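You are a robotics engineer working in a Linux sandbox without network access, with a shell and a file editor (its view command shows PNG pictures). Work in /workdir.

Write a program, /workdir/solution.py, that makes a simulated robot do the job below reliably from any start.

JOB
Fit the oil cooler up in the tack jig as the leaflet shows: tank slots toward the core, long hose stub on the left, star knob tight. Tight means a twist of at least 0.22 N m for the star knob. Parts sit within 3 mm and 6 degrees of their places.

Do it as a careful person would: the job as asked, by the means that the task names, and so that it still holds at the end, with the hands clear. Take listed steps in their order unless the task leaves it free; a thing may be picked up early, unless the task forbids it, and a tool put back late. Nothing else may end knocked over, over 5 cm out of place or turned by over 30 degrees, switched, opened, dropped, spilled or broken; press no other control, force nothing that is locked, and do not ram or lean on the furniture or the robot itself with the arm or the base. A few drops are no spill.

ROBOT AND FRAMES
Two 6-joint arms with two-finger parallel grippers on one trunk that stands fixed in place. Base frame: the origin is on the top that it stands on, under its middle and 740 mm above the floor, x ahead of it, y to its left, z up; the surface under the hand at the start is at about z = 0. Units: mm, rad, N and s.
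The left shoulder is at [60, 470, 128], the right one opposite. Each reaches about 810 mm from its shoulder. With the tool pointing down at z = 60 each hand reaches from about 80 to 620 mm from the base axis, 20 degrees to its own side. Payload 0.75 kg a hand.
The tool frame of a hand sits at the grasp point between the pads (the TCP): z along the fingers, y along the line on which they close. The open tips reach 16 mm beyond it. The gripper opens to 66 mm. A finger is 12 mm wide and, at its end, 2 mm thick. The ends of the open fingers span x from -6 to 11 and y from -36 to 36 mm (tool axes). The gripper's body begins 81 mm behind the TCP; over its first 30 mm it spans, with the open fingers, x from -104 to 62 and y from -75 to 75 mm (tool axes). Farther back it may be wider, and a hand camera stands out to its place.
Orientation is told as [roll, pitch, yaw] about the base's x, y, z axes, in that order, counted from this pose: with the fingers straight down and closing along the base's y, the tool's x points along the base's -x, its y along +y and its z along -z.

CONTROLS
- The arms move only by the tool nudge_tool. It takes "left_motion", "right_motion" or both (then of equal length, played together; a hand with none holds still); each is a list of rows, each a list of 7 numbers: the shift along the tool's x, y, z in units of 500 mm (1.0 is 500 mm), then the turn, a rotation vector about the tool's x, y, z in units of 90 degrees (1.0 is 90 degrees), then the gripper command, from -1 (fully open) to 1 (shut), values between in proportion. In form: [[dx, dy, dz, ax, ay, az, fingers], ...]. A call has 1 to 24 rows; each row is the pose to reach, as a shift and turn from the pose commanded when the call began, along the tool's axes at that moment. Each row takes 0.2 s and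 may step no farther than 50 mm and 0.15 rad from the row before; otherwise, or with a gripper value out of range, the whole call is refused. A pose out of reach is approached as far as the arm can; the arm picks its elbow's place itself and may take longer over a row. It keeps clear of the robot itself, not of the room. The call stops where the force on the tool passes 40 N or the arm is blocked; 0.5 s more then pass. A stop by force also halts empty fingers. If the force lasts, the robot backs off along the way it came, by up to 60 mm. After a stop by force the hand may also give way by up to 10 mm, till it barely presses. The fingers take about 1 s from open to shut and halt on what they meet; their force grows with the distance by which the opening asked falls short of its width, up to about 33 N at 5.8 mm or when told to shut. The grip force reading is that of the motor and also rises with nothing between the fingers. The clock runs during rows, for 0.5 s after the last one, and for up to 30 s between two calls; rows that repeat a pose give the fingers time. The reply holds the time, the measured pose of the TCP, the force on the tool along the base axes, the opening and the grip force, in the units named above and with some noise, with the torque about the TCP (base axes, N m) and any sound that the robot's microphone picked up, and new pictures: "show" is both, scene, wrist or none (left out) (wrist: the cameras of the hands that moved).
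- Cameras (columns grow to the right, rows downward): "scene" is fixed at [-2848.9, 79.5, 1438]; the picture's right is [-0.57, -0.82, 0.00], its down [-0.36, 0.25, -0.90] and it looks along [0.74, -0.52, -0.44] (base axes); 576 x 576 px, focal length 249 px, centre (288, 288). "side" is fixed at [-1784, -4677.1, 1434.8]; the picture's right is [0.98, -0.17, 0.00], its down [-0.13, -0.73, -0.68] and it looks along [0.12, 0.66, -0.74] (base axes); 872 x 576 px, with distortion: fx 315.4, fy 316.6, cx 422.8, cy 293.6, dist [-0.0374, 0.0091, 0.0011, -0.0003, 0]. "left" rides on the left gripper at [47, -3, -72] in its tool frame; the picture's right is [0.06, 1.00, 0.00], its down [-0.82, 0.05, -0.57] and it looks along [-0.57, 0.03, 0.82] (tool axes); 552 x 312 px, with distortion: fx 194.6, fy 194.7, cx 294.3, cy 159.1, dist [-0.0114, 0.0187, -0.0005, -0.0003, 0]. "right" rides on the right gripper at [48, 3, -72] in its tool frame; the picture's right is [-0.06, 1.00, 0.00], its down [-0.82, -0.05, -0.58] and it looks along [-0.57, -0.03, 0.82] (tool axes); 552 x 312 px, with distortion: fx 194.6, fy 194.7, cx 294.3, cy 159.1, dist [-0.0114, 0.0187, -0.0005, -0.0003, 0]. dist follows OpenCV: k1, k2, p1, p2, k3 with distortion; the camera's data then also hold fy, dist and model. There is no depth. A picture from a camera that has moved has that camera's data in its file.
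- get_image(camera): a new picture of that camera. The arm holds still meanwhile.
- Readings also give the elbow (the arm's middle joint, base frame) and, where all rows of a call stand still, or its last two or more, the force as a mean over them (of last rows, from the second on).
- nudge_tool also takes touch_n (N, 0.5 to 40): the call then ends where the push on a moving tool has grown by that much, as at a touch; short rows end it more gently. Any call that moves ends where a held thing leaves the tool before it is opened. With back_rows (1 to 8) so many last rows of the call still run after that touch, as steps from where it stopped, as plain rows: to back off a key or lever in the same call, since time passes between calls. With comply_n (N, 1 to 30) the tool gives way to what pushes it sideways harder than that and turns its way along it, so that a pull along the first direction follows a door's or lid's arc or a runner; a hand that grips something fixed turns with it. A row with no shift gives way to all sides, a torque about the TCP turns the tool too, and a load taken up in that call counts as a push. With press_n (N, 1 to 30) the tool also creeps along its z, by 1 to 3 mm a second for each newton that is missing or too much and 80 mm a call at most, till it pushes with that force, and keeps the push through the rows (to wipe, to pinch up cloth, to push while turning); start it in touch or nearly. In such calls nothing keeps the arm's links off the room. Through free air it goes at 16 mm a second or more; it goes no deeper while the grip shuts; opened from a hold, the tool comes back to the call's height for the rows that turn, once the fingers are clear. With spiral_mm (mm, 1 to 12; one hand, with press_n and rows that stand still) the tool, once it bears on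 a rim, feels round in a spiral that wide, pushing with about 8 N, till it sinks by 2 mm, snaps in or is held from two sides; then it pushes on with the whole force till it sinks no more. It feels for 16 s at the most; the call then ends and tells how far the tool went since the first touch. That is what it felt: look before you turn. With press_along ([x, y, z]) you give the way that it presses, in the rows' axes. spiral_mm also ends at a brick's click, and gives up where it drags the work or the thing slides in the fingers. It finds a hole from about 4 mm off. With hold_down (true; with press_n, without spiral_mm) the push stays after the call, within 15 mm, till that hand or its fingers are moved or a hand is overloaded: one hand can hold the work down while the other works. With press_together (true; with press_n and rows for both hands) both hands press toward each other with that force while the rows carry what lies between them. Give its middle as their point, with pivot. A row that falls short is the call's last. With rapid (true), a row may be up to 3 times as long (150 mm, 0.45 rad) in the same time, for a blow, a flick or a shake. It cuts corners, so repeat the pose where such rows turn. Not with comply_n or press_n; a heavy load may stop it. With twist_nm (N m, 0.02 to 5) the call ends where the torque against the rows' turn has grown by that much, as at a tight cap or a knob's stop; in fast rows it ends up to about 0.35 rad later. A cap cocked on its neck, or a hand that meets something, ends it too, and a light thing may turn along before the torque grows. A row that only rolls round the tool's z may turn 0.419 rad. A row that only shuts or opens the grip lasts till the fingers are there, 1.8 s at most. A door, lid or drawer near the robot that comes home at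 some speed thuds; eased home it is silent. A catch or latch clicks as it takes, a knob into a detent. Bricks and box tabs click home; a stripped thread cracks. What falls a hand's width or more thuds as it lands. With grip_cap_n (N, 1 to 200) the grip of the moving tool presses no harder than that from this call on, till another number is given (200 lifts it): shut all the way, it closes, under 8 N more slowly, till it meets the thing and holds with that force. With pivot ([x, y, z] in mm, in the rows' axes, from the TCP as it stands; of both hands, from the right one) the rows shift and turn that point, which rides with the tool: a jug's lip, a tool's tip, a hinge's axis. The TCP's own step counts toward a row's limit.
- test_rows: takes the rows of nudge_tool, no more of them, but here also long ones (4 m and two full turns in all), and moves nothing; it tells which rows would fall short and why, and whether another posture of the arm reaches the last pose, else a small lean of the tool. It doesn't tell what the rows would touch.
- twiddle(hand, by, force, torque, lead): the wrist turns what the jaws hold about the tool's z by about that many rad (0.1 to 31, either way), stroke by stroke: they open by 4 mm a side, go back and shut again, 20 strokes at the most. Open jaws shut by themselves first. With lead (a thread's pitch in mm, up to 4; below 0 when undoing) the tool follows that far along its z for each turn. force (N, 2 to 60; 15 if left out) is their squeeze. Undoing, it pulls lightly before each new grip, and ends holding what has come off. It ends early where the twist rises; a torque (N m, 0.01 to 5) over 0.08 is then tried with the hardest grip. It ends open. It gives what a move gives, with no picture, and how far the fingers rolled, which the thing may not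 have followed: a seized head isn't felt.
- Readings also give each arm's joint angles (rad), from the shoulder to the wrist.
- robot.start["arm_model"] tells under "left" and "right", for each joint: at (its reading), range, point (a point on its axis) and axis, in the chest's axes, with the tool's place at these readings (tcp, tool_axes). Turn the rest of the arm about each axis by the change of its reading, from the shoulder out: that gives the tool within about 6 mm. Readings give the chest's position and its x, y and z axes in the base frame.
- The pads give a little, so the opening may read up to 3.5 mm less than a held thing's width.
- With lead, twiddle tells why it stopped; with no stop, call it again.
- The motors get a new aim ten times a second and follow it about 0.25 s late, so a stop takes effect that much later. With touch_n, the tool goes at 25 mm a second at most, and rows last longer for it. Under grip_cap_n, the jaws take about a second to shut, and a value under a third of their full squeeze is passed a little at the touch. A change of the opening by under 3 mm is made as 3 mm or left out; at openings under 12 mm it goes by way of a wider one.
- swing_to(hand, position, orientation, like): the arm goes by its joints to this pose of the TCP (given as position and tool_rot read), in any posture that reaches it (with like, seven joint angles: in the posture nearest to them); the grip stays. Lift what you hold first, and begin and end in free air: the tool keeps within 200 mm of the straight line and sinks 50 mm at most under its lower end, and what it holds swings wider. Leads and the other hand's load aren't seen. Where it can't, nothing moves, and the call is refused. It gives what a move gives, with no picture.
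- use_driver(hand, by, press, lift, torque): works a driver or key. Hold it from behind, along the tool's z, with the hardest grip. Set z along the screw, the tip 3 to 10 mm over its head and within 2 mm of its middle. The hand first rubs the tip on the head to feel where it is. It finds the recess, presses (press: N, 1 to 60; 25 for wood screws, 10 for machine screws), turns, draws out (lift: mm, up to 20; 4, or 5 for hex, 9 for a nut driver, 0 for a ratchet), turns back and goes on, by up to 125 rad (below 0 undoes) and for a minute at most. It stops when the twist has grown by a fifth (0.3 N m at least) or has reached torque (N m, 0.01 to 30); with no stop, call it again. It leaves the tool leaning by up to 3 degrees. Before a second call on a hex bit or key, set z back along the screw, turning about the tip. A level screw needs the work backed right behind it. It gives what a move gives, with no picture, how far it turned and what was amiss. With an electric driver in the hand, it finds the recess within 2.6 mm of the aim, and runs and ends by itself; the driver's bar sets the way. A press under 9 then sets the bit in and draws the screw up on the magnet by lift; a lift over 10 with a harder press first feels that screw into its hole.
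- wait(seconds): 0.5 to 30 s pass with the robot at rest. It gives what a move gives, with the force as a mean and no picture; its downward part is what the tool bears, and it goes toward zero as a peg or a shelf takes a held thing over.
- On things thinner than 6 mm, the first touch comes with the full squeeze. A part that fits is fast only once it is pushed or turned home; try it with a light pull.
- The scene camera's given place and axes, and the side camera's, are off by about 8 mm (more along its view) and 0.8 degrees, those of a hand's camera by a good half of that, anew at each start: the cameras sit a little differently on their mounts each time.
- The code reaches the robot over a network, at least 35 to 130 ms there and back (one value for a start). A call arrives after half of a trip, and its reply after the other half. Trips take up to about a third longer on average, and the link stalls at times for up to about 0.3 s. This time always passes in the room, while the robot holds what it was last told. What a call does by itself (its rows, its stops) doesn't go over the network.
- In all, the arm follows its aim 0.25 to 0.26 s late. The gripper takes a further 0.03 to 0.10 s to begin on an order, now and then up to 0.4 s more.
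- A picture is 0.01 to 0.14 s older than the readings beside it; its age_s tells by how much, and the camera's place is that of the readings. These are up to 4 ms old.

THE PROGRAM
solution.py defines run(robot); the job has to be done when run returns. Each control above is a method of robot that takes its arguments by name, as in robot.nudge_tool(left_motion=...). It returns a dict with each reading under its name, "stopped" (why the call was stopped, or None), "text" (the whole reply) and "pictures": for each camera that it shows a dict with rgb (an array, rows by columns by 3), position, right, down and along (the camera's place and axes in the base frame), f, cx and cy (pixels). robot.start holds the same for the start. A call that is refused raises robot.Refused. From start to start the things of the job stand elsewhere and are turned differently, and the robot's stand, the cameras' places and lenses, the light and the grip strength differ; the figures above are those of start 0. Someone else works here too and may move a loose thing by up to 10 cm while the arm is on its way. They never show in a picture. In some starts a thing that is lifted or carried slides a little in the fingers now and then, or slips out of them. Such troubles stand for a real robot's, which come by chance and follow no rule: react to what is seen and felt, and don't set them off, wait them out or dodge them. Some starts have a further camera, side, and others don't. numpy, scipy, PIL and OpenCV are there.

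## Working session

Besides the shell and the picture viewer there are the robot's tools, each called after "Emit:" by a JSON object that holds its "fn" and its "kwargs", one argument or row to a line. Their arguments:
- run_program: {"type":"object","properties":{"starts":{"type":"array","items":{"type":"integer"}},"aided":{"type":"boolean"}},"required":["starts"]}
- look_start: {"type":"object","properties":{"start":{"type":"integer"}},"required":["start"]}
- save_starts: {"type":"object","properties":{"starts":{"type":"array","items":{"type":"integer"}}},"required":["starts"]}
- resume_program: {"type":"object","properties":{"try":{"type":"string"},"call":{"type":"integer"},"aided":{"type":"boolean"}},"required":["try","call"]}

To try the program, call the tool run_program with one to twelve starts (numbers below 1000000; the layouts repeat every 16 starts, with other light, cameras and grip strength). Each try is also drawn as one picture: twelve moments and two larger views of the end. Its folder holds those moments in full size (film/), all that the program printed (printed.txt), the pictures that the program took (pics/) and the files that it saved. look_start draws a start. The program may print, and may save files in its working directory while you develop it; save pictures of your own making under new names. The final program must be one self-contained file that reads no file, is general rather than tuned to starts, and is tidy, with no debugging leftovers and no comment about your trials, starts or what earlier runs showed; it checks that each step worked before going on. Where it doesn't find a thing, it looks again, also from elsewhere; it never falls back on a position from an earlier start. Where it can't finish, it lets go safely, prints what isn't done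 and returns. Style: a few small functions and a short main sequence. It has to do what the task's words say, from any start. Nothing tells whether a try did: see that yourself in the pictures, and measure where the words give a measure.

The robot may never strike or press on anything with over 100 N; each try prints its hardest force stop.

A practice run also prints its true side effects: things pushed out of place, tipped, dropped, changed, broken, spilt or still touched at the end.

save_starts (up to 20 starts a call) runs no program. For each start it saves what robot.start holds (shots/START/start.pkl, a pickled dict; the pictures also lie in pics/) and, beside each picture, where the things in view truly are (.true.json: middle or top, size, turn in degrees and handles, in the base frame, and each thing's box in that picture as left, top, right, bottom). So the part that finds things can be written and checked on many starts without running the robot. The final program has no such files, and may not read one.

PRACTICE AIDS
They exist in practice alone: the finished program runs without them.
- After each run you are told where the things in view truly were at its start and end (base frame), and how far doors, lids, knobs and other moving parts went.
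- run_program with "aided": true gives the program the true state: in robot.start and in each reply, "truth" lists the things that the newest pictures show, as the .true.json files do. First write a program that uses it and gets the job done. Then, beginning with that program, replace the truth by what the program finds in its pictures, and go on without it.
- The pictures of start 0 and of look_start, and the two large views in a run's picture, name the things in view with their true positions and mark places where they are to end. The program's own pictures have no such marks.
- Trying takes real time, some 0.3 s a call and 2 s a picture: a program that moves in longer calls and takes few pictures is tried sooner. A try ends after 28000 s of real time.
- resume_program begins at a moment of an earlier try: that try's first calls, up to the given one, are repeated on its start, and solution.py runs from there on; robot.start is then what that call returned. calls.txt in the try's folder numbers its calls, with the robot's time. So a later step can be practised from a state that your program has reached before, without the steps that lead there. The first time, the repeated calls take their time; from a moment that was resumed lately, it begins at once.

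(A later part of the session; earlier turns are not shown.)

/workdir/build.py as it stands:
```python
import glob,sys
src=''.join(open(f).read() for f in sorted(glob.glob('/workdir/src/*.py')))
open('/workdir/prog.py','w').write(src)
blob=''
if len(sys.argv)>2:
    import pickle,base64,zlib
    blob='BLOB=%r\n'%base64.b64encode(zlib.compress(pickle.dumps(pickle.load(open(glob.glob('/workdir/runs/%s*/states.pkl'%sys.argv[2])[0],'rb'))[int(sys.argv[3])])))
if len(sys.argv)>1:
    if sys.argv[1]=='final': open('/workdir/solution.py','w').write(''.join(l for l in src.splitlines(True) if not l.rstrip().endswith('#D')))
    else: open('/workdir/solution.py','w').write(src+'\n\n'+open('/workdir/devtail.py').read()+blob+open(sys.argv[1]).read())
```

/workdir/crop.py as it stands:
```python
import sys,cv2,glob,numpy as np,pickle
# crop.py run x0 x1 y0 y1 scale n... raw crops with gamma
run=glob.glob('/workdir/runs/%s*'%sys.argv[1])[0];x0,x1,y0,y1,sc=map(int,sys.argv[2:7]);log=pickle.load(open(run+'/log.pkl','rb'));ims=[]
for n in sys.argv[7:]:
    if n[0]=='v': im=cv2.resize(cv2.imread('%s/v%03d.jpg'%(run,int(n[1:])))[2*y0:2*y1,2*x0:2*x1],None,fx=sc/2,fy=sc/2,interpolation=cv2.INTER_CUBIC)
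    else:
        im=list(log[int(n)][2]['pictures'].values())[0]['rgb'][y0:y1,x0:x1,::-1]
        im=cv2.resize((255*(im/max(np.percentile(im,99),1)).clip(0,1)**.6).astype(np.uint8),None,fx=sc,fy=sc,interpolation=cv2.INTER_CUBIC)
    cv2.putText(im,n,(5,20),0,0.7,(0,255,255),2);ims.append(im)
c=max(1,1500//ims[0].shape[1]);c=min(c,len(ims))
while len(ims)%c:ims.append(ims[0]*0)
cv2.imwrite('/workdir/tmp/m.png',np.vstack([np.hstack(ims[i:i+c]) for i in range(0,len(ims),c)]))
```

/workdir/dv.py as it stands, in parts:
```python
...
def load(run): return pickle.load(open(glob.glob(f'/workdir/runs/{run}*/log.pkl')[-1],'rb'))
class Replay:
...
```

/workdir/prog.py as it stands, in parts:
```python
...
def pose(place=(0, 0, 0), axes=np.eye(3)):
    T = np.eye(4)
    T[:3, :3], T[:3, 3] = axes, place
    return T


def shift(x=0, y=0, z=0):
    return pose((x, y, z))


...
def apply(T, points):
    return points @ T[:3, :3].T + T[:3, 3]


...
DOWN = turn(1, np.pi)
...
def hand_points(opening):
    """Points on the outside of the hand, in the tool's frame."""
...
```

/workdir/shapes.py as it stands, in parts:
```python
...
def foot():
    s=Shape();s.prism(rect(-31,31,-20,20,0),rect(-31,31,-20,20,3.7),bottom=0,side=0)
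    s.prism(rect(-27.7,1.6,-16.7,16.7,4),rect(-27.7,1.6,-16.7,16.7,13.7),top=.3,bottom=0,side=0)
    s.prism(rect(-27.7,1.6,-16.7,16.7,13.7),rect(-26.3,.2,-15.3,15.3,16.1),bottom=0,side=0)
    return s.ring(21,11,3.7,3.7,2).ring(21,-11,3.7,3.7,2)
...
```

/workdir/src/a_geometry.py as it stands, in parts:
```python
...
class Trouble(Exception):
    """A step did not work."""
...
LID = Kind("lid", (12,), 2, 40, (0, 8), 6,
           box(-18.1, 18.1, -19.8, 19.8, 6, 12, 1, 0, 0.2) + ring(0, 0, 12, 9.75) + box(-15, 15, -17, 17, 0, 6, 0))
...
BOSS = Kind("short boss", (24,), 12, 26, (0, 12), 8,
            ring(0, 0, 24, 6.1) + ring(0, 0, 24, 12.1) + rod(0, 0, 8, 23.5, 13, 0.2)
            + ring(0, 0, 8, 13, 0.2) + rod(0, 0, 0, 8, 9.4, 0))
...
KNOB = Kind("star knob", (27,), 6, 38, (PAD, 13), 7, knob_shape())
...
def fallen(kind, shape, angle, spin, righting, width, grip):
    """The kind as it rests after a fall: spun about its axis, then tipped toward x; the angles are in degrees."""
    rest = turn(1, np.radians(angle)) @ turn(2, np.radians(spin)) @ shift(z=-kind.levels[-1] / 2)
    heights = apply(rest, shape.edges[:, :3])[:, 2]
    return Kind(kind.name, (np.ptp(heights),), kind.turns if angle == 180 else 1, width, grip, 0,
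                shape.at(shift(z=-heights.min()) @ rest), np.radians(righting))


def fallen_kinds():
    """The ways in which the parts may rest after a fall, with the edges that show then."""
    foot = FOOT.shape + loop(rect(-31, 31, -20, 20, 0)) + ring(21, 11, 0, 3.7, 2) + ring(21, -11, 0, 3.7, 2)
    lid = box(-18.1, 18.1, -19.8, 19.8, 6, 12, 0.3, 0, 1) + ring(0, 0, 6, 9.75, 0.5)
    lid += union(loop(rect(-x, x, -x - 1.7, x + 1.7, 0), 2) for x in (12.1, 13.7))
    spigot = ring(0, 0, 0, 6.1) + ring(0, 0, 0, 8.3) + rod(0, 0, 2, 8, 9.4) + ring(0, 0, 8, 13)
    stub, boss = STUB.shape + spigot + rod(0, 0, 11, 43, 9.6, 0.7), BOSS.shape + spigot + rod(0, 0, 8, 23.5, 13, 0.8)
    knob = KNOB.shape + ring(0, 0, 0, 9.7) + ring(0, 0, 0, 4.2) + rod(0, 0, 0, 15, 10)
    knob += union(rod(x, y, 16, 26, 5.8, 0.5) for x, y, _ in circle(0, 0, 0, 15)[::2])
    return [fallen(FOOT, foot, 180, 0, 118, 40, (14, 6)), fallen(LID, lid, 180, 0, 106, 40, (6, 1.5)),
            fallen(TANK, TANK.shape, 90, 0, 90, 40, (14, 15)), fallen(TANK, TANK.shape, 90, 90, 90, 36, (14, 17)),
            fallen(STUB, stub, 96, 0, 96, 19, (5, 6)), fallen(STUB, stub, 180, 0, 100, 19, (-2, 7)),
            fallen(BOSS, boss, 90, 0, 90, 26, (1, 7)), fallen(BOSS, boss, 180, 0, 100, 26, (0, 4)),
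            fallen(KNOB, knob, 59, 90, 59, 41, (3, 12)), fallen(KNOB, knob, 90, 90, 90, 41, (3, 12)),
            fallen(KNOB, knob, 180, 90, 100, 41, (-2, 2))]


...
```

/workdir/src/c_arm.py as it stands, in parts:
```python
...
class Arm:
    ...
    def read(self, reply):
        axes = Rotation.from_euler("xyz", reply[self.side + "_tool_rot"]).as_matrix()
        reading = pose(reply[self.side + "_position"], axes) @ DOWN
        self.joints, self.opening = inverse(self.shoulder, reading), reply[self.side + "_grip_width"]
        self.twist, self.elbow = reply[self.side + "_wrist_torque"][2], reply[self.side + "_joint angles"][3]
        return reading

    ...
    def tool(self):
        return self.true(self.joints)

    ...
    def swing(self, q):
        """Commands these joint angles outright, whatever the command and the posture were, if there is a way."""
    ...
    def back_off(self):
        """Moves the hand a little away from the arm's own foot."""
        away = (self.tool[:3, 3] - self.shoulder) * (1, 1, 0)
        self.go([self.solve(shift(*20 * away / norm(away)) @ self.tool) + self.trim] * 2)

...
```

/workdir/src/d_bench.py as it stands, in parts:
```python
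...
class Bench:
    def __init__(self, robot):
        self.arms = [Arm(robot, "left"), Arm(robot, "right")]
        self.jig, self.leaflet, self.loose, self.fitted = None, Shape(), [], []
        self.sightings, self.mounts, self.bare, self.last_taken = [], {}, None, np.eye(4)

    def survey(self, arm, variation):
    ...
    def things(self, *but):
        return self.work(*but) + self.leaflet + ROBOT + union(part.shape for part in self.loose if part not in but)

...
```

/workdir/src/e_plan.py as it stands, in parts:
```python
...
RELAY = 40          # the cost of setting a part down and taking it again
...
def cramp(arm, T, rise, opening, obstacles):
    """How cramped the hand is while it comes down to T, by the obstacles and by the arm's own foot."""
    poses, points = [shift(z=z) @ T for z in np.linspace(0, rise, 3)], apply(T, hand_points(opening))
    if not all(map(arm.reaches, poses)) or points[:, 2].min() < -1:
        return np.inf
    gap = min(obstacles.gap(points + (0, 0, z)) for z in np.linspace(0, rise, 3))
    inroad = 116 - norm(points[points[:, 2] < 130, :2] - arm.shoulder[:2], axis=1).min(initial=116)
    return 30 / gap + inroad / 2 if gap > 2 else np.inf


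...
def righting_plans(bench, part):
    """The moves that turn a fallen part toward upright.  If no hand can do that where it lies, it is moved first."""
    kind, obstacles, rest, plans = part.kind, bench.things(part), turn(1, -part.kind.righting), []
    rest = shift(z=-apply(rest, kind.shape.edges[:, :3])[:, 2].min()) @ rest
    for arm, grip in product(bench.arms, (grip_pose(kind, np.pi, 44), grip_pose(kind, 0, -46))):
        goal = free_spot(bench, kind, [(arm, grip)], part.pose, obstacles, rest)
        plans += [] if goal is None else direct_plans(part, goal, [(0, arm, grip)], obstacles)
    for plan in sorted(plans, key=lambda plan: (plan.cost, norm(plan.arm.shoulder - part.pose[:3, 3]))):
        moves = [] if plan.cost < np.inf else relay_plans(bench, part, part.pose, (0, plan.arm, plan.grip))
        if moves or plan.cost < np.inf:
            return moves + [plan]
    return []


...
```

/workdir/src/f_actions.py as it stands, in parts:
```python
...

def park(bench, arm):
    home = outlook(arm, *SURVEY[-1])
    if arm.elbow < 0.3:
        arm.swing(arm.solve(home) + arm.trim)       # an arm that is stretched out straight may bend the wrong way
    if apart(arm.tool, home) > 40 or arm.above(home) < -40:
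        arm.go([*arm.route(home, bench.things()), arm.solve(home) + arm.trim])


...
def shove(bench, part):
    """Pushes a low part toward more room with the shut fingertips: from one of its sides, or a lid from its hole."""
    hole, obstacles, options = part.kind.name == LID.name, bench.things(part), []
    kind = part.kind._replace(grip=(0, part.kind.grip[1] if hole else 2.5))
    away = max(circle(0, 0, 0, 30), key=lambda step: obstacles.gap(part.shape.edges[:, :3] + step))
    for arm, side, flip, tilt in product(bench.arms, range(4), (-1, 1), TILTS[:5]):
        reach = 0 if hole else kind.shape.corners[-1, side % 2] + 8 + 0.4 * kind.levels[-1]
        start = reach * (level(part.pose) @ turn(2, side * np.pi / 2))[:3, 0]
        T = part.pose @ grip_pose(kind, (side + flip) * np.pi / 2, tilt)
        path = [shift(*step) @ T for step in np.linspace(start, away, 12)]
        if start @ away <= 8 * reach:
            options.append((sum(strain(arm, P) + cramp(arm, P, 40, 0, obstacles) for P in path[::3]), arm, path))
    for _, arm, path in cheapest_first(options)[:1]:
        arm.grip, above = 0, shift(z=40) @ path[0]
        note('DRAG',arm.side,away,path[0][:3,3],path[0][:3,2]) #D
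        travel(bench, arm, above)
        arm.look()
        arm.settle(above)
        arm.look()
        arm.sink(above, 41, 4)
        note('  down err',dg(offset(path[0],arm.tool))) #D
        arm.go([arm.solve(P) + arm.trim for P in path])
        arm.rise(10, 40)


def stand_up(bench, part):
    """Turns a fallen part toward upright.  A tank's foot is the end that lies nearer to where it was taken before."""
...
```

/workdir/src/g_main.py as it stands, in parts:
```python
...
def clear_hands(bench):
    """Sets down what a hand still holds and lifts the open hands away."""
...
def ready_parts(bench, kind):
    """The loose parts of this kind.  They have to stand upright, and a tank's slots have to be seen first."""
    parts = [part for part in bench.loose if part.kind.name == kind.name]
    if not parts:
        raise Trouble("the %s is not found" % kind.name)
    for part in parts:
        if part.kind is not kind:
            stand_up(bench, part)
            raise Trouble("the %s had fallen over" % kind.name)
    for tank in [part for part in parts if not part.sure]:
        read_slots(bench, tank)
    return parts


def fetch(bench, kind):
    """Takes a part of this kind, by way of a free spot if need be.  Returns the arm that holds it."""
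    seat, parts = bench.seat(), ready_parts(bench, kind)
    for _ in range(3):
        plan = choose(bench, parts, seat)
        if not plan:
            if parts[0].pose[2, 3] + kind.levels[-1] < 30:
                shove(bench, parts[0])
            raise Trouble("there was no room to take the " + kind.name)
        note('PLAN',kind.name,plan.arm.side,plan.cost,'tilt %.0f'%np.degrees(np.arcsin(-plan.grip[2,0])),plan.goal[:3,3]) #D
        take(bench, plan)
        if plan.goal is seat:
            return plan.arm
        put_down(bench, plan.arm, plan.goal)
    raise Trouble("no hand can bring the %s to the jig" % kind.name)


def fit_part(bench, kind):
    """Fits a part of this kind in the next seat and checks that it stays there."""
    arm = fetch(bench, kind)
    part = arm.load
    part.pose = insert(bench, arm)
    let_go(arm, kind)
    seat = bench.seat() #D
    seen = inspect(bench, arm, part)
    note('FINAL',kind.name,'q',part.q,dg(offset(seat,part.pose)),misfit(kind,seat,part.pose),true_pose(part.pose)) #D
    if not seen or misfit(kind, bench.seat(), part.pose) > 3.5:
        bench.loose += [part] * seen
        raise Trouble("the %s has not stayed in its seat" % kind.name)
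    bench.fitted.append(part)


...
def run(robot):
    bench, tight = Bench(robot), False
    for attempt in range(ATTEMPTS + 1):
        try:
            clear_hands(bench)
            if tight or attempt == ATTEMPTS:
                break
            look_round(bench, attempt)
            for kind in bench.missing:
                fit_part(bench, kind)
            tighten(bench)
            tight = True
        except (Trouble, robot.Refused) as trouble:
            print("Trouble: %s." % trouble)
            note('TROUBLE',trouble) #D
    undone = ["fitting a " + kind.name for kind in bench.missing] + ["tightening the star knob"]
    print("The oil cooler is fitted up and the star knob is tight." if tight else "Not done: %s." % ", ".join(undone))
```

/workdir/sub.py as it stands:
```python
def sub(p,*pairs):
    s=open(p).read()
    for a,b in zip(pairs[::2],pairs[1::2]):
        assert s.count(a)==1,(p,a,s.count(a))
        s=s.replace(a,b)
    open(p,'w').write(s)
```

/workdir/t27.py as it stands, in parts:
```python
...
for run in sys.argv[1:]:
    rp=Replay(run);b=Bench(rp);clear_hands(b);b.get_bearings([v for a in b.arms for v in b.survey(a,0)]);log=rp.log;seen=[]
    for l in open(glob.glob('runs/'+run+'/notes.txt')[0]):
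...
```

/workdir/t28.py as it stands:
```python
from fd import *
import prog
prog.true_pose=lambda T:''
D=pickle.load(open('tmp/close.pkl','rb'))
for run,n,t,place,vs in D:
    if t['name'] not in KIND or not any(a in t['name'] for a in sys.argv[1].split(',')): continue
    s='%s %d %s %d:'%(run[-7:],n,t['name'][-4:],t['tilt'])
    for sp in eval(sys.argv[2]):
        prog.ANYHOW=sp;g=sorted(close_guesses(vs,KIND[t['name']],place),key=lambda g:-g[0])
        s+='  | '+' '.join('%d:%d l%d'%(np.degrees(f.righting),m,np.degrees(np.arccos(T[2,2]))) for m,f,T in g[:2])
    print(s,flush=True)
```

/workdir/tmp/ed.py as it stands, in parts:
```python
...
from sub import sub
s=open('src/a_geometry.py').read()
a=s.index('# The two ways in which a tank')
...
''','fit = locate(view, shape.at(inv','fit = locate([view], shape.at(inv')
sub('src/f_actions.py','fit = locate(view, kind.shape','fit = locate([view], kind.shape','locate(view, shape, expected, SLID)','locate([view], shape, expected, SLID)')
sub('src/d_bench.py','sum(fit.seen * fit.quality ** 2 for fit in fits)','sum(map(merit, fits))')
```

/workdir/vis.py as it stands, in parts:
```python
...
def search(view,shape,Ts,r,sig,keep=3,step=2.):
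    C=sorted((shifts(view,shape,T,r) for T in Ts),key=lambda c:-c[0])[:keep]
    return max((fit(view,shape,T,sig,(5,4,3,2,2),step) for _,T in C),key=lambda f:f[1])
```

```bash
cd /workdir && export OMP_NUM_THREADS=1 OPENBLAS_NUM_THREADS=1 && cat > t30.py <<'E'
import pickle,glob,re,numpy as np
from prog import *
np.set_printoptions(suppress=True,linewidth=200,precision=2)
out=pickle.load(open('runs/039_start25/body.pkl','rb'))
X=[];Y=[]
for side,T,r in out:
    sh=np.array([60.0,470*(1 if side=='left' else -1),0])
    T=shift(*-sh)@T
    m=re.search(r'row ([\d, ]+) \(',r)
    if 'every row' in r: X.append(T);Y.append(0)
    elif 'body' in r and m and m[1].strip()=='6': X.append(T);Y.append(1)
    elif 'body' in r and m and '6' in m[1]: X.append(T);Y.append(1)
X=np.array(X);Y=np.array(Y);print(len(Y),Y.sum())
def dist(P,H,mode):
    r=norm(P[:,:2],axis=1);return np.hypot(r,np.maximum(P[:,2]-H,0))
for H in (0,40,70,100,128):
    row=[]
    for s in (15,-10,-40,-60,-80,-100,-120,-150):
        d=dist(X[:,:3,3]+s*X[:,:3,2],H,0);row.append(d[Y==0].min())
    D=np.array([dist(X[:,:3,3]+s*X[:,:3,2],H,0) for s in (15,-10,-40,-60,-80,-100,-120,-150)]).T-row
    print(H,np.round(row),'unexplained',(D.min(1)[Y==1]>0).sum(),np.sort(D.min(1)[Y==1])[-8:])
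E
python3 t30.py; python3 crop.py 041_start41 180 400 40 200 3 v424 v426 v488 v537
```

```text
617 89
0 [135. 150. 159. 167. 176. 184. 186. 190.] unexplained 40 [20.92 21.72 23.13 23.42 27.86 29.02 36.98 37.41]
40 [106. 129. 144. 145. 148. 153. 161. 161.] unexplained 46 [27.35 27.61 27.7  29.58 30.49 30.77 37.98 42.79]
70 [ 90. 111. 135. 133. 132. 134. 139. 142.] unexplained 50 [32.85 32.98 34.73 36.7  37.97 41.55 45.08 47.46]
100 [ 83.  99. 122. 126. 121. 119. 120. 128.] unexplained 53 [44.96 45.62 45.82 49.3  49.79 50.48 51.02 52.22]
128 [ 82.  94. 112. 121. 117. 111. 107. 109.] unexplained 60 [51.29 51.41 54.49 54.77 55.69 57.69 63.41 64.07]
```

View /workdir/tmp/m.png

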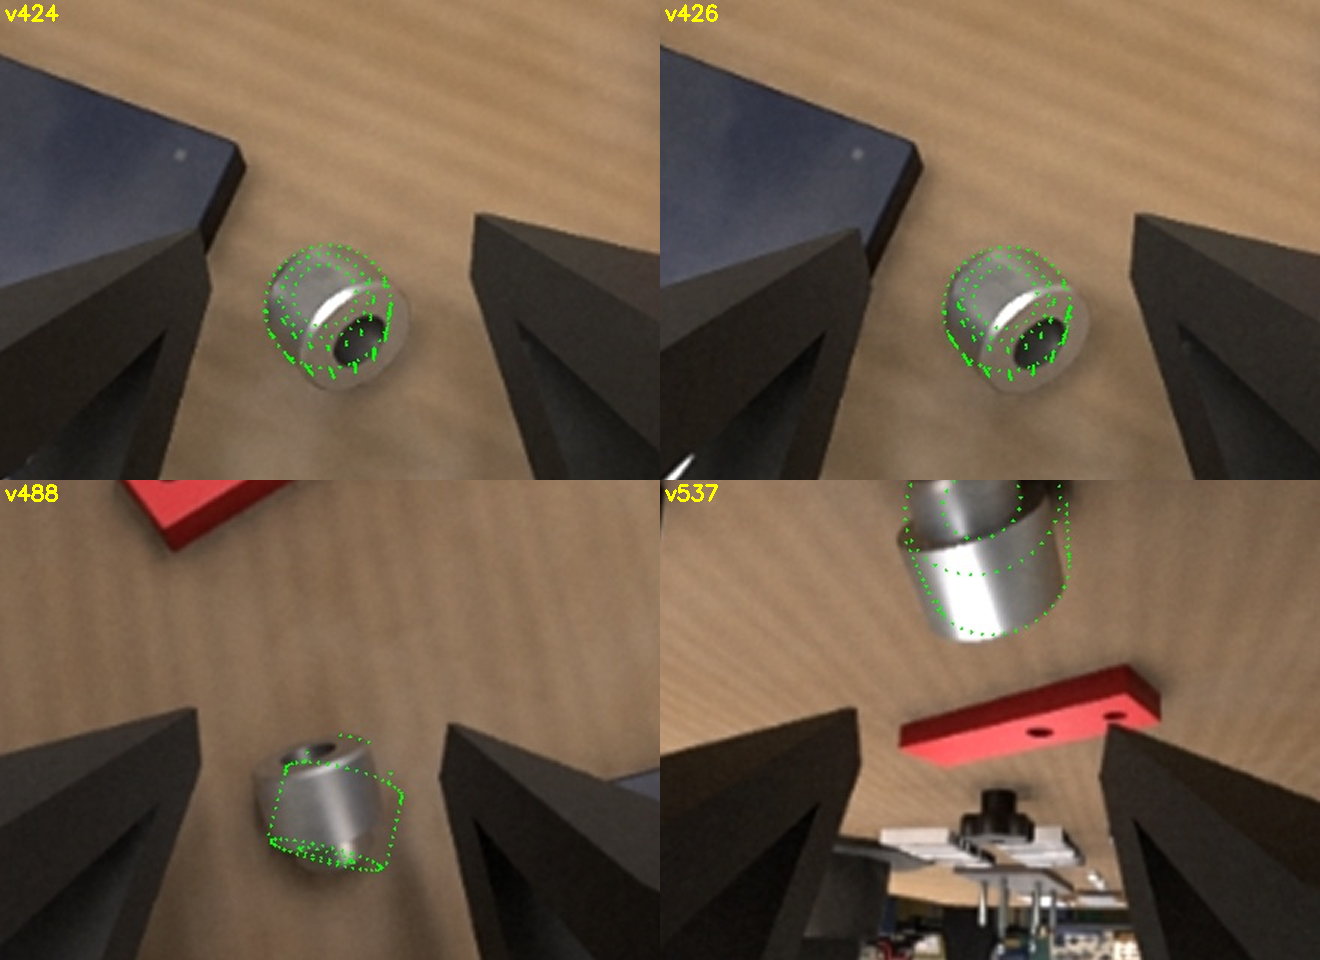

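```bash
cd /workdir && export OMP_NUM_THREADS=1 OPENBLAS_NUM_THREADS=1 && cat >> t30.py <<'E'
print()
P=hand_points(66.0)
G=[P[:,2]>-20,(P[:,2]<=-20)&(P[:,2]>-81)&(abs(P[:,0])<27),(P[:,2]<=-81)&(abs(P[:,0])<=32),P[:,0]<-32,P[:,0]>32]
W=np.einsum('nij,pj->npi',X[:,:3,:3],P)+X[:,None,:3,3];R=norm(W[...,:2],axis=2)
for mode in ('cyl','caps'):
  for H in (0,20,40,60,80,100,115,130,160):
    d=np.where(W[...,2]<H+1e-6,R,999) if mode=='cyl' else np.hypot(R,np.maximum(W[...,2]-H,0))
    D=np.array([d[:,g].min(1) for g in G]).T;th=D[Y==0].min(0)
    a=D.min(1);best=min(((a[Y==1]>t).sum()+(a[Y==0]<=t).sum(),t) for t in range(60,200))
    print(mode,H,th.round(),'unexplained',((D-th).min(1)[Y==1]>0).sum(),'single',best,'max bad',a[Y==1].max().round(),'ok below',(a[Y==0]<a[Y==1].max()).sum())
E
python3 t30.py | tail -18
```

```text
cyl 0 [999. 999. 999. 999. 999.] unexplained 0 single (np.int64(89), 60) max bad 999.0 ok below 0
cyl 20 [128. 999. 999. 162. 172.] unexplained 0 single (np.int64(79), 153) max bad 999.0 ok below 96
cyl 40 [121. 129. 999. 142. 145.] unexplained 0 single (np.int64(57), 129) max bad 999.0 ok below 192
cyl 60 [121. 117. 116. 131. 112.] unexplained 20 single (np.int64(23), 121) max bad 999.0 ok below 273
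cyl 80 [116. 113.  96. 131.  94.] unexplained 23 single (np.int64(24), 111) max bad 999.0 ok below 281
cyl 100 [116.  97.  86.  89.  63.] unexplained 26 single (np.int64(38), 104) max bad 999.0 ok below 293
cyl 115 [72. 88. 74. 53. 55.] unexplained 41 single (np.int64(36), 104) max bad 116.0 ok below 48
cyl 130 [64. 88. 68. 43. 47.] unexplained 42 single (np.int64(39), 79) max bad 116.0 ok below 53
cyl 160 [58. 48. 62. 32. 47.] unexplained 48 single (np.int64(41), 79) max bad 116.0 ok below 66
caps 0 [127. 129. 122. 126. 109.] unexplained 10 single (np.int64(16), 125) max bad 137.0 ok below 21
caps 20 [113. 123. 111. 108.  94.] unexplained 6 single (np.int64(17), 120) max bad 127.0 ok below 24
caps 40 [ 99. 114. 102.  91.  81.] unexplained 16 single (np.int64(24), 116) max bad 120.0 ok below 27
caps 60 [ 87. 100.  91.  76.  71.] unexplained 29 single (np.int64(29), 110) max bad 116.0 ok below 37
caps 80 [78. 84. 79. 63. 63.] unexplained 39 single (np.int64(35), 86) max bad 116.0 ok below 49
caps 100 [69. 71. 71. 51. 55.] unexplained 43 single (np.int64(38), 80) max bad 116.0 ok below 62
caps 115 [63. 63. 69. 43. 49.] unexplained 43 single (np.int64(41), 81) max bad 116.0 ok below 70
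caps 130 [59. 56. 64. 36. 47.] unexplained 47 single (np.int64(46), 79) max bad 116.0 ok below 78
caps 160 [57. 48. 49. 23. 47.] unexplained 52 single (np.int64(52), 77) max bad 116.0 ok below 89
```

```bash
cd /workdir && export OMP_NUM_THREADS=1 OPENBLAS_NUM_THREADS=1 && cat >> t30.py <<'E'
print()
S=np.array([1 if side=='left' else -1 for side,T,r in out if 'every row' in r or ('body' in r and (m:=re.search(r'row ([\d, ]+) \(',r)) and '6' in m[1])])
res=[]
for cx in (-20,-10,0,10):
  for cy in (-10,0,10):
    for cz in (-20,-10,0,10,20,30):
        a=norm(W-np.c_[np.full(len(S),cx),S*cy,np.full(len(S),cz)][:,None],axis=2).min(1);best=min(((a[Y==1]>t).sum()+(a[Y==0]<=t).sum(),t) for t in range(90,160))
        res.append((int(best[0]),best[1],cx,cy,cz,round(a[Y==1].max()),round(a[Y==0].min())))
for r in sorted(res)[:8]: print(r)
for f in ['runs/041_start25/log.pkl','runs/041_start41/log.pkl','runs/037_start21/log.pkl','runs/033_start108/log.pkl','runs/029_start59/log.pkl','runs/029_start57/log.pkl','runs/029_start56/log.pkl','runs/029_start58/log.pkl']:
    L=pickle.load(open(f,'rb'));ok=[];bad=[]
    for i,(n,k,o) in enumerate(L):
        if n!='nudge_tool': continue
        side='left' if 'left_motion' in k else 'right';s=1 if side=='left' else -1
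        T=pose(o[side+'_position'],Rotation.from_euler('xyz',o[side+'_tool_rot']).as_matrix())@DOWN
        d=norm(apply(T,hand_points(round(o[side+'_grip_width'])))-(60,470*s,10),axis=1).min();d2=norm(apply(T,hand_points(66.0))-(60,470*s,10),axis=1).min()
        (bad if 'body' in o['text'] else ok).append((round(d),round(d2),i))
    print(f,'bad',sorted(bad)[-3:],sorted(bad)[:1],'ok',sorted(ok)[:3])
E
python3 t30.py | tail -16
```

```text
(14, 136, -10, 10, 0, 145, 118)
(14, 141, 0, 10, -10, 150, 120)
(14, 150, -20, 10, -20, 164, 138)
(15, 121, 0, 0, 10, 131, 101)
(15, 133, 0, 10, 0, 144, 113)
(15, 134, 0, 0, -10, 145, 117)
(15, 135, -10, 0, -10, 148, 122)
(15, 137, 10, 10, -10, 149, 116)
runs/041_start25/log.pkl bad [(131, 131, 606), (131, 131, 927), (135, 135, 814)] [(115, 115, 204)] ok [(111, 111, 202), (120, 120, 1033), (126, 126, 765)]
runs/041_start41/log.pkl bad [(136, 130, 291)] [(136, 130, 291)] ok [(131, 131, 342), (131, 131, 343), (131, 131, 344)]
runs/037_start21/log.pkl bad [(110, 110, 247)] [(110, 110, 247)] ok [(110, 110, 246), (119, 119, 244), (130, 130, 210)]
runs/033_start108/log.pkl bad [] [] ok [(126, 126, 208), (126, 126, 209), (126, 126, 210)]
runs/029_start59/log.pkl bad [] [] ok [(128, 128, 211), (128, 128, 212), (128, 128, 213)]
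runs/029_start57/log.pkl bad [] [] ok [(131, 131, 225), (132, 132, 226), (132, 132, 227)]
runs/029_start56/log.pkl bad [] [] ok [(151, 151, 285), (164, 164, 327), (164, 164, 328)]
runs/029_start58/log.pkl bad [] [] ok [(137, 137, 130), (137, 137, 131), (138, 138, 132)]
```

```bash
cd /workdir && export OMP_NUM_THREADS=1 OPENBLAS_NUM_THREADS=1 && python3 - <<'E'
from sub import sub
sub('src/a_geometry.py',
'''            fallen(BOSS, boss, 90, 0, 90, 26, (1, 7)), fallen(BOSS, boss, 180, 0, 100, 26, (0, 4)),
            fallen(KNOB, knob, 59, 90, 59, 41, (3, 12)), fallen(KNOB, knob, 90, 90, 90, 41, (3, 12)),
            fallen(KNOB, knob, 180, 90, 100, 41, (-2, 2))]
''','''            fallen(BOSS, boss, 59, 0, 59, 26, (2, 8)), fallen(BOSS, boss, 90, 0, 90, 26, (1, 7)),
            fallen(BOSS, boss, 180, 0, 100, 26, (0, 4)), fallen(KNOB, knob, 59, 90, 59, 41, (3, 12)),
            fallen(KNOB, knob, 90, 90, 90, 41, (3, 12)), fallen(KNOB, knob, 180, 90, 100, 41, (-2, 2))]
''')
sub('src/e_plan.py',
'''    inroad = 116 - norm(points[points[:, 2] < 130, :2] - arm.shoulder[:2], axis=1).min(initial=116)
    return 30 / gap + inroad / 2 if gap > 2 else np.inf
''','''    inroad = max(145 - norm(points - (*arm.shoulder[:2], 10), axis=1).min(), 0)
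    return 30 / gap + 1.5 * inroad if gap > 2 else np.inf
''',
'''        moves = [] if plan.cost < np.inf else''','''        moves = [] if plan.cost < 2 * RELAY else''',
'''If no hand can do that where it lies, it is moved first.''','''If that is too awkward where it lies, it is moved first.''')
sub('src/c_arm.py',
'''        """Moves the hand a little away from the arm's own foot."""
        away = (self.tool[:3, 3] - self.shoulder) * (1, 1, 0)
''','''        """Moves the hand a little away from the arm's own foot, and shuns the grip that led it there."""
        away, self.tried = (self.tool[:3, 3] - self.shoulder) * (1, 1, 0), self.tried + self.tried[-1:] * 2
''')
sub('src/d_bench.py',
'''        self.sightings, self.mounts, self.bare, self.last_taken = [], {}, None, np.eye(4)
''','''        self.sightings, self.mounts, self.bare, self.last_taken, self.setbacks = [], {}, None, np.eye(4), 0
''')
sub('src/f_actions.py',
'''    hole, obstacles, options = part.kind.name == LID.name, bench.things(part), []
''','''    if not part.kind.righting and part.pose[2, 3] + part.kind.levels[-1] > 30:
        return
    hole, obstacles, options = part.kind.name == LID.name, bench.things(part), []
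''')
sub('src/g_main.py',
'''        park(bench, arm)


def look_round''','''        park(bench, arm)
        arm.swing(arm.joints + arm.trim)        # after a move that fell short, the command is not known


def look_round''',
'''    parts = [part for part in bench.loose if part.kind.name == kind.name]
    if not parts:
        raise Trouble("the %s is not found" % kind.name)
    for part in parts:
        if part.kind is not kind:
            stand_up(bench, part)
            raise Trouble("the %s had fallen over" % kind.name)
''','''    parts = sorted((part for part in bench.loose if part.kind.name == kind.name), key=lambda part: part.kind is kind)
    if not parts:
        raise Trouble("the %s is not found" % kind.name)
    if bench.setbacks % 6 == 5:
        shove(bench, parts[0])
        raise Trouble("the %s could not be taken where it lay" % kind.name)
    if parts[0].kind is not kind:
        stand_up(bench, parts[0])
        raise Trouble("the %s had fallen over" % kind.name)
''',
'''            if parts[0].pose[2, 3] + kind.levels[-1] < 30:
                shove(bench, parts[0])
''','''            shove(bench, parts[0])
''',
'''    bench.fitted.append(part)
''','''    bench.fitted, bench.setbacks = bench.fitted + [part], 0
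''',
'''            print("Trouble: %s." % trouble)
''','''            print("Trouble: %s." % trouble)
            bench.setbacks += 1
''')
E
python3 build.py; cp tmp/close.pkl tmp/close_a.pkl; sed -i 's/prog.ANYHOW=sp/prog.LYING=sp/' t28.py; python3 - <<'E'
import re
s=open('/workdir/t27.py').read()
s=s.replace("rp=Replay(run);b=Bench(rp);clear_hands(b);","rp=Replay(run);b=Bench(rp);[park(b,a) for a in b.arms];")
open('/workdir/t27.py','w').write(s)
E
timeout 300 python3 t27.py 041_start41; timeout 250 python3 t28.py boss "[(5,5,1.5,.06,.06,.25)]"
```

```text
[(' lid', 29), (' lid', 0), ('stub', 0), ('boss', 59), ('boss', 59), ('boss', 59), ('boss', 59)]
start41 422 boss 59:  | 59:81 l0 100:27 l0
start41 484 boss 59:  | 59:87 l0 90:12 l0
start41 533 boss 59:  | 59:95 l0 90:14 l0
start41 584 boss 59:  | 59:93 l0 90:14 l0
```

```bash
cd /workdir && export OMP_NUM_THREADS=1 OPENBLAS_NUM_THREADS=1 && cp tmp/close.pkl tmp/close_b.pkl && cp tmp/close_a.pkl tmp/close.pkl && timeout 500 python3 t28.py boss "[(5,5,1.5,.06,.06,.25)]"; python3 build.py x_job.py
```

```text
start20 383 boss 90:  | 90:63 l0 59:16 l0
start20 445 boss 0:  | 0:99 l0 100:19 l0
start35 271 boss 91:  | 90:46 l0 59:19 l0
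start35 331 boss 0:  | 0:98 l0 59:29 l0
start21 148 boss 92:  | 90:50 l0 100:19 l0
start21 328 boss 0:  | 0:61 l0 100:27 l0
start44 193 boss 90:  | 90:60 l0 59:17 l0
start44 379 boss 0:  | 0:106 l0 100:31 l0
```

Emit:
{"fn": "run_program", "kwargs": {
  "starts": [25,41,57,43],
  "aided": true
}}

```text
start 25: the program ran to its end; ended at 1844 s after 910 calls; force stops 0; side effects: none; picture: runs/042_start25/film.png
truly, at the start (base frame, mm): small core middle [511.0, 368.0, 43.0], turned 76.0 degrees; hold-down strap middle [327.0, -168.0, 5.0], turned -68.0 degrees; foot plate middle [367.0, 208.0, 8.0], turned 16.0 degrees; slotted tank middle [340.0, 425.0, 38.0], turned -22.0 degrees; tank lid middle [363.0, 21.0, 6.0], turned -52.0 degrees; foot plate middle [482.0, -29.0, 8.0], turned -59.0 degrees; slotted tank middle [361.0, -80.0, 38.0], turned -153.0 degrees; short threaded boss middle [275.0, -93.0, 12.0], turned 94.0 degrees; star knob middle [290.0, -280.0, 14.0], turned 149.0 degrees; tack jig middle [221.0, 100.0, 61.0], turned -90.0 degrees; leaflet middle [675.0, 78.0, 133.0], turned -89.0 degrees
truly, at the end (base frame, mm): small core middle [198.0, 100.0, 55.0], turned -90.0 degrees; hold-down strap middle [231.0, 101.0, 103.0], turned -90.0 degrees; slotted tank middle [199.0, 199.0, 54.0], turned 90.0 degrees; tank lid middle [199.0, 199.0, 92.0], turned -90.0 degrees; foot plate middle [198.0, -11.0, 20.0], turned -90.0 degrees; slotted tank middle [198.0, 2.0, 54.0], turned -90.0 degrees; tank lid middle [197.0, 2.0, 92.0], turned -90.0 degrees; long hose stub middle [199.0, 200.0, 112.0], turned 118.0 degrees; short threaded boss middle [197.0, 2.0, 102.0], turned -138.0 degrees; star knob middle [240.0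, 100.0, 122.0], turned -12.0 degrees; wide fin middle [197.0, -445.0, 5.0], turned -90.0 degrees; wide fin middle [282.0, -445.0, 5.0], turned -90.0 degrees; narrow fin middle [357.0, -445.0, 5.0], turned -90.0 degrees; long bar middle [410.0, -445.0, 5.0], turned -90.0 degrees; short bar middle [305.0, -635.0, 5.0], turned 0.0 degrees; long bar middle [455.0, -445.0, 5.0], turned -90.0 degrees
Trouble: the foot plate is not where it was seen.
#250 DROPPED lid True [([363.0, 21.0, 6.0], 0), ([311.0, 57.0, 9.0], 8)]
Trouble: dropped on purpose.
#408 DROPPED short boss False [([126.0, -83.0, 13.0], 91)]
Trouble: dropped on purpose.
Trouble: the short boss had fallen over.
#616 DROPPED star knob True [([310.0, -15.0, 14.0], 180)]
Trouble: dropped on purpose.
Trouble: the star knob had fallen over.
Trouble: the star knob had fallen over.
The oil cooler is fitted up and the star knob is tight.
t 1844.1 calls 910 cpu 422

start 41: the program ran to its end; ended at 1541 s after 787 calls; force stops 0; side effects: none; picture: runs/042_start41/film.png
truly, at the start (base frame, mm): small core middle [511.0, 368.0, 43.0], turned 76.0 degrees; hold-down strap middle [327.0, -168.0, 5.0], turned -68.0 degrees; foot plate middle [367.0, 208.0, 8.0], turned 16.0 degrees; slotted tank middle [340.0, 425.0, 38.0], turned -22.0 degrees; tank lid middle [363.0, 21.0, 6.0], turned -52.0 degrees; foot plate middle [482.0, -29.0, 8.0], turned -59.0 degrees; slotted tank middle [361.0, -80.0, 38.0], turned -153.0 degrees; long hose stub middle [207.0, 477.0, 22.0], turned -153.0 degrees; short threaded boss middle [275.0, -93.0, 12.0], turned 94.0 degrees; star knob middle [290.0, -280.0, 14.0], turned 149.0 degrees; tack jig middle [221.0, 100.0, 61.0], turned -90.0 degrees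; leaflet middle [675.0, 78.0, 133.0], turned -89.0 degrees
truly, at the end (base frame, mm): small core middle [198.0, 100.0, 55.0], turned -90.0 degrees; hold-down strap middle [231.0, 101.0, 103.0], turned -91.0 degrees; slotted tank middle [199.0, 199.0, 54.0], turned 90.0 degrees; tank lid middle [199.0, 199.0, 92.0], turned -90.0 degrees; foot plate middle [198.0, -12.0, 20.0], turned -89.0 degrees; slotted tank middle [198.0, 1.0, 54.0], turned -89.0 degrees; tank lid middle [198.0, 1.0, 92.0], turned -89.0 degrees; long hose stub middle [199.0, 200.0, 112.0], turned 124.0 degrees; star knob middle [240.0, 100.0, 122.0], turned 21.0 degrees; wide fin middle [197.0, -445.0, 5.0], turned -90.0 degrees; wide fin middle [282.0, -445.0, 5.0], turned -90.0 degrees; narrow fin middle [357.0, -445.0, 5.0], turned -90.0 degrees; long bar middle [410.0, -445.0, 5.0], turned -90.0 degrees; long bar middle [455.0, -445.0, 5.0], turned -90.0 degrees; brazing fixture middle [210.0, -680.0, 47.0], turned -90.0 degrees; graphite block middle [373.0, -680.0, 5.0], turned -90.0 degrees
#211 DROPPED lid True [([199.0, 199.0, 92.0], 0), ([304.0, 15.0, 12.0], 30)]
Trouble: dropped on purpose.
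#322 DROPPED short boss False [([260.0, -139.0, 12.0], 180)]
Trouble: dropped on purpose.
Trouble: the short boss had fallen over.
Trouble: the short boss had fallen over.
#572 DROPPED star knob True [([322.0, 16.0, 15.0], 60)]
Trouble: dropped on purpose.
Trouble: the star knob had fallen over.
The oil cooler is fitted up and the star knob is tight.
t 1540.7 calls 788 cpu 339

start 57: the program ran to its end; ended at 1772 s after 887 calls; force stops 0; side effects: none; picture: runs/042_start57/film.png
truly, at the start (base frame, mm): small core middle [511.0, 368.0, 43.0], turned 76.0 degrees; hold-down strap middle [327.0, -168.0, 5.0], turned -68.0 degrees; foot plate middle [367.0, 208.0, 8.0], turned 16.0 degrees; slotted tank middle [340.0, 425.0, 38.0], turned -22.0 degrees; tank lid middle [363.0, 21.0, 6.0], turned -52.0 degrees; foot plate middle [482.0, -29.0, 8.0], turned -59.0 degrees; slotted tank middle [361.0, -80.0, 38.0], turned -153.0 degrees; short threaded boss middle [275.0, -93.0, 12.0], turned 94.0 degrees; star knob middle [290.0, -280.0, 14.0], turned 149.0 degrees; tack jig middle [221.0, 100.0, 61.0], turned -90.0 degrees; leaflet middle [675.0, 78.0, 133.0], turned -89.0 degrees; narrow fin middle [357.0, -445.0, 5.0], turned -90.0 degrees; long bar middle [410.0, -445.0, 5.0], turned -90.0 degrees; wide fin middle [282.0, -445.0, 5.0], turned -90.0 degrees
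truly, at the end (base frame, mm): small core middle [198.0, 100.0, 55.0], turned -90.0 degrees; hold-down strap middle [231.0, 100.0, 103.0], turned -90.0 degrees; slotted tank middle [199.0, 199.0, 54.0], turned 90.0 degrees; tank lid middle [199.0, 200.0, 92.0], turned -90.0 degrees; foot plate middle [198.0, -12.0, 20.0], turned -90.0 degrees; slotted tank middle [197.0, 1.0, 54.0], turned -90.0 degrees; tank lid middle [197.0, 1.0, 92.0], turned 90.0 degrees; long hose stub middle [199.0, 200.0, 112.0], turned -79.0 degrees; short threaded boss middle [197.0, 2.0, 102.0], turned 92.0 degrees; star knob middle [240.0, 100.0, 122.0], turned -14.0 degrees; wide fin middle [197.0, -445.0, 5.0], turned -90.0 degrees; wide fin middle [282.0, -445.0, 5.0], turned -90.0 degrees; narrow fin middle [357.0, -445.0, 5.0], turned -90.0 degrees; long bar middle [410.0, -445.0, 5.0], turned -90.0 degrees; long bar middle [455.0, -445.0, 5.0], turned -90.0 degrees; brazing fixture middle [210.0, -680.0, 47.0], turned -90.0 degrees
#181 DROPPED lid True [([364.0, 22.0, 6.0], 0), ([328.0, -9.0, 6.0], 180)]
Trouble: dropped on purpose.
Trouble: the lid had fallen over.
#392 DROPPED long hose stub True [([338.0, -14.0, 12.0], 97)]
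Trouble: dropped on purpose.
Trouble: the long hose stub had fallen over.
#620 DROPPED star knob True []
Trouble: dropped on purpose.
Trouble: the star knob had fallen over.
Trouble: the star knob had fallen over.
The oil cooler is fitted up and the star knob is tight.
t 1772.5 calls 888 cpu 377

start 43: the program ran to its end; ended at 1690 s after 852 calls; force stops 0; side effects: none; picture: runs/042_start43/film.png
truly, at the start (base frame, mm): small core middle [547.0, 292.0, 43.0], turned 63.0 degrees; hold-down strap middle [508.0, -13.0, 5.0], turned 100.0 degrees; foot plate middle [426.0, 281.0, 8.0], turned -11.0 degrees; slotted tank middle [254.0, 278.0, 38.0], turned -70.0 degrees; slotted tank middle [293.0, -166.0, 38.0], turned -41.0 degrees; tank lid middle [423.0, 39.0, 6.0], turned -169.0 degrees; short threaded boss middle [366.0, -217.0, 12.0], turned -66.0 degrees; star knob middle [427.0, -315.0, 14.0], turned 136.0 degrees; tack jig middle [271.0, 50.0, 61.0], turned -90.0 degrees; leaflet middle [744.0, 28.0, 133.0], turned -90.0 degrees
truly, at the end (base frame, mm): small core middle [248.0, 50.0, 55.0], turned 90.0 degrees; hold-down strap middle [281.0, 50.0, 103.0], turned -90.0 degrees; slotted tank middle [248.0, 149.0, 54.0], turned 90.0 degrees; tank lid middle [249.0, 148.0, 92.0], turned 90.0 degrees; foot plate middle [248.0, -61.0, 20.0], turned -90.0 degrees; slotted tank middle [248.0, -48.0, 54.0], turned -90.0 degrees; tank lid middle [248.0, -48.0, 92.0], turned -90.0 degrees; long hose stub middle [249.0, 149.0, 112.0], turned 145.0 degrees; short threaded boss middle [248.0, -47.0, 102.0], turned -163.0 degrees; star knob middle [290.0, 50.0, 122.0], turned -132.0 degrees; wide fin middle [247.0,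 -495.0, 5.0], turned -90.0 degrees; wide fin middle [332.0, -495.0, 5.0], turned -90.0 degrees; narrow fin middle [407.0, -495.0, 5.0], turned -90.0 degrees; long bar middle [460.0, -495.0, 5.0], turned -90.0 degrees; long bar middle [505.0, -495.0, 5.0], turned -90.0 degrees; short bar middle [355.0, -685.0, 5.0], turned 0.0 degrees
Trouble: the tank has left the hand.
#322 DROPPED short boss True [([250.0, -180.0, 13.0], 90)]
Trouble: dropped on purpose.
Trouble: the short boss is not where it was seen.
Trouble: the short boss had fallen over.
#576 DROPPED star knob False []
Trouble: dropped on purpose.
Trouble: the star knob had fallen over.
Trouble: the star knob had fallen over.
The oil cooler is fitted up and the star knob is tight.
t 1690.0 calls 853 cpu 415
```

```bash
cd /workdir && grep -B4 -A8 "TROUBLE the foot plate is not" runs/042_start25/notes.txt | cut -c1-220; echo; grep -B9 "TROUBLE the short boss is not" runs/042_start43/notes.txt | cut -c1-220; grep -c "body" runs/042*/notes.txt; python3 build.py final; wc solution.py; awk 'length>120' solution.py; python3 -m pyflakes solution.py 2>&1 | head
```

```text
#40 found star knob 0 0.52 [ 292. -278.] ('tank lid', [161.0, -309.0, 6.0], 11.0)
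#40 PLAN foot plate left 17.94 tilt 0 [197.19 214.45  12.  ]
#42   route (12, np.int64(110), False)
#43 spot foot plate left q 0.07 207 moved [-0.3 -0.2 -0.5 -0.   0.  -0.6] at [365.83 210.98  -0.5 ] ('foot plate', [398.0, 287.0, 8.0], -55.0)
#43 TROUBLE the foot plate is not where it was seen
#82 follow [np.float64(0.48642452004419273), np.float64(0.48636944618134)] [ 0.2  0.6  0.  -0.   0.  -0.1]
#82 found short boss 0 0.82 [276. -90.] ('slotted tank', [361.0, -80.0, 38.0], -153.0)
#82 found lid 0 0.75 [ 162. -308.] ('tank lid', [161.0, -309.0, 6.0], 11.0)
#82 found strap 0 0.75 [ 328. -166.] ('slotted tank', [361.0, -80.0, 38.0], -153.0)
#82 found lid 0 0.73 [362.  24.] ('slotted tank', [361.0, -80.0, 38.0], -153.0)
#82 found long hose stub 0 0.72 [206. 482.] ('long hose stub', [207.0, 477.0, 22.0], -153.0)
#82 found tank 0 0.72 [338. 428.] ('slotted tank', [340.0, 425.0, 38.0], -22.0)
#82 found tank 0 0.70 [362. -78.] ('slotted tank', [361.0, -80.0, 38.0], -153.0)

#370   place [ 246. -182.] 3 ('short threaded boss', [250.0, -180.0, 13.0], 44.0)
#370    close short boss 0 10 [0.27 0.21 0.2 ] [ 245.25 -186.42    1.16] lean 3
#370    close short boss 59 17 [0.25 0.22 0.26] [ 247.39 -187.59    2.79] lean 1
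#370    close short boss 90 51 [0.39 0.44 0.44] [ 244.81 -184.49    1.9 ] lean 2
#370    close short boss 100 16 [0.21 0.2  0.25] [ 244.98 -183.92    0.53] lean 5
#370 found short boss 90 51.18 [ 244.81 -184.49] ('short threaded boss', [250.0, -180.0, 13.0], 44.0)
#370 PLAN stand short boss 90 right 27.33 tilt -44 [ 150.01 -190.86   12.  ]
#372   route (12, np.int64(140), False)
#373 spot short boss right q 0.23 90 moved [ 0.8  0.1 -0.  -0.   0.  -1.2] at [ 245.42 -185.     -0.02] ('short threaded boss', [250.0, -180.0, 13.0], 44.0)
#373 TROUBLE the short boss is not where it was seen
runs/042_start25/notes.txt:0
runs/042_start41/notes.txt:0
runs/042_start43/notes.txt:0
runs/042_start57/notes.txt:0
 1414  9243 68649 solution.py
python3.13: No module named pyflakes
```

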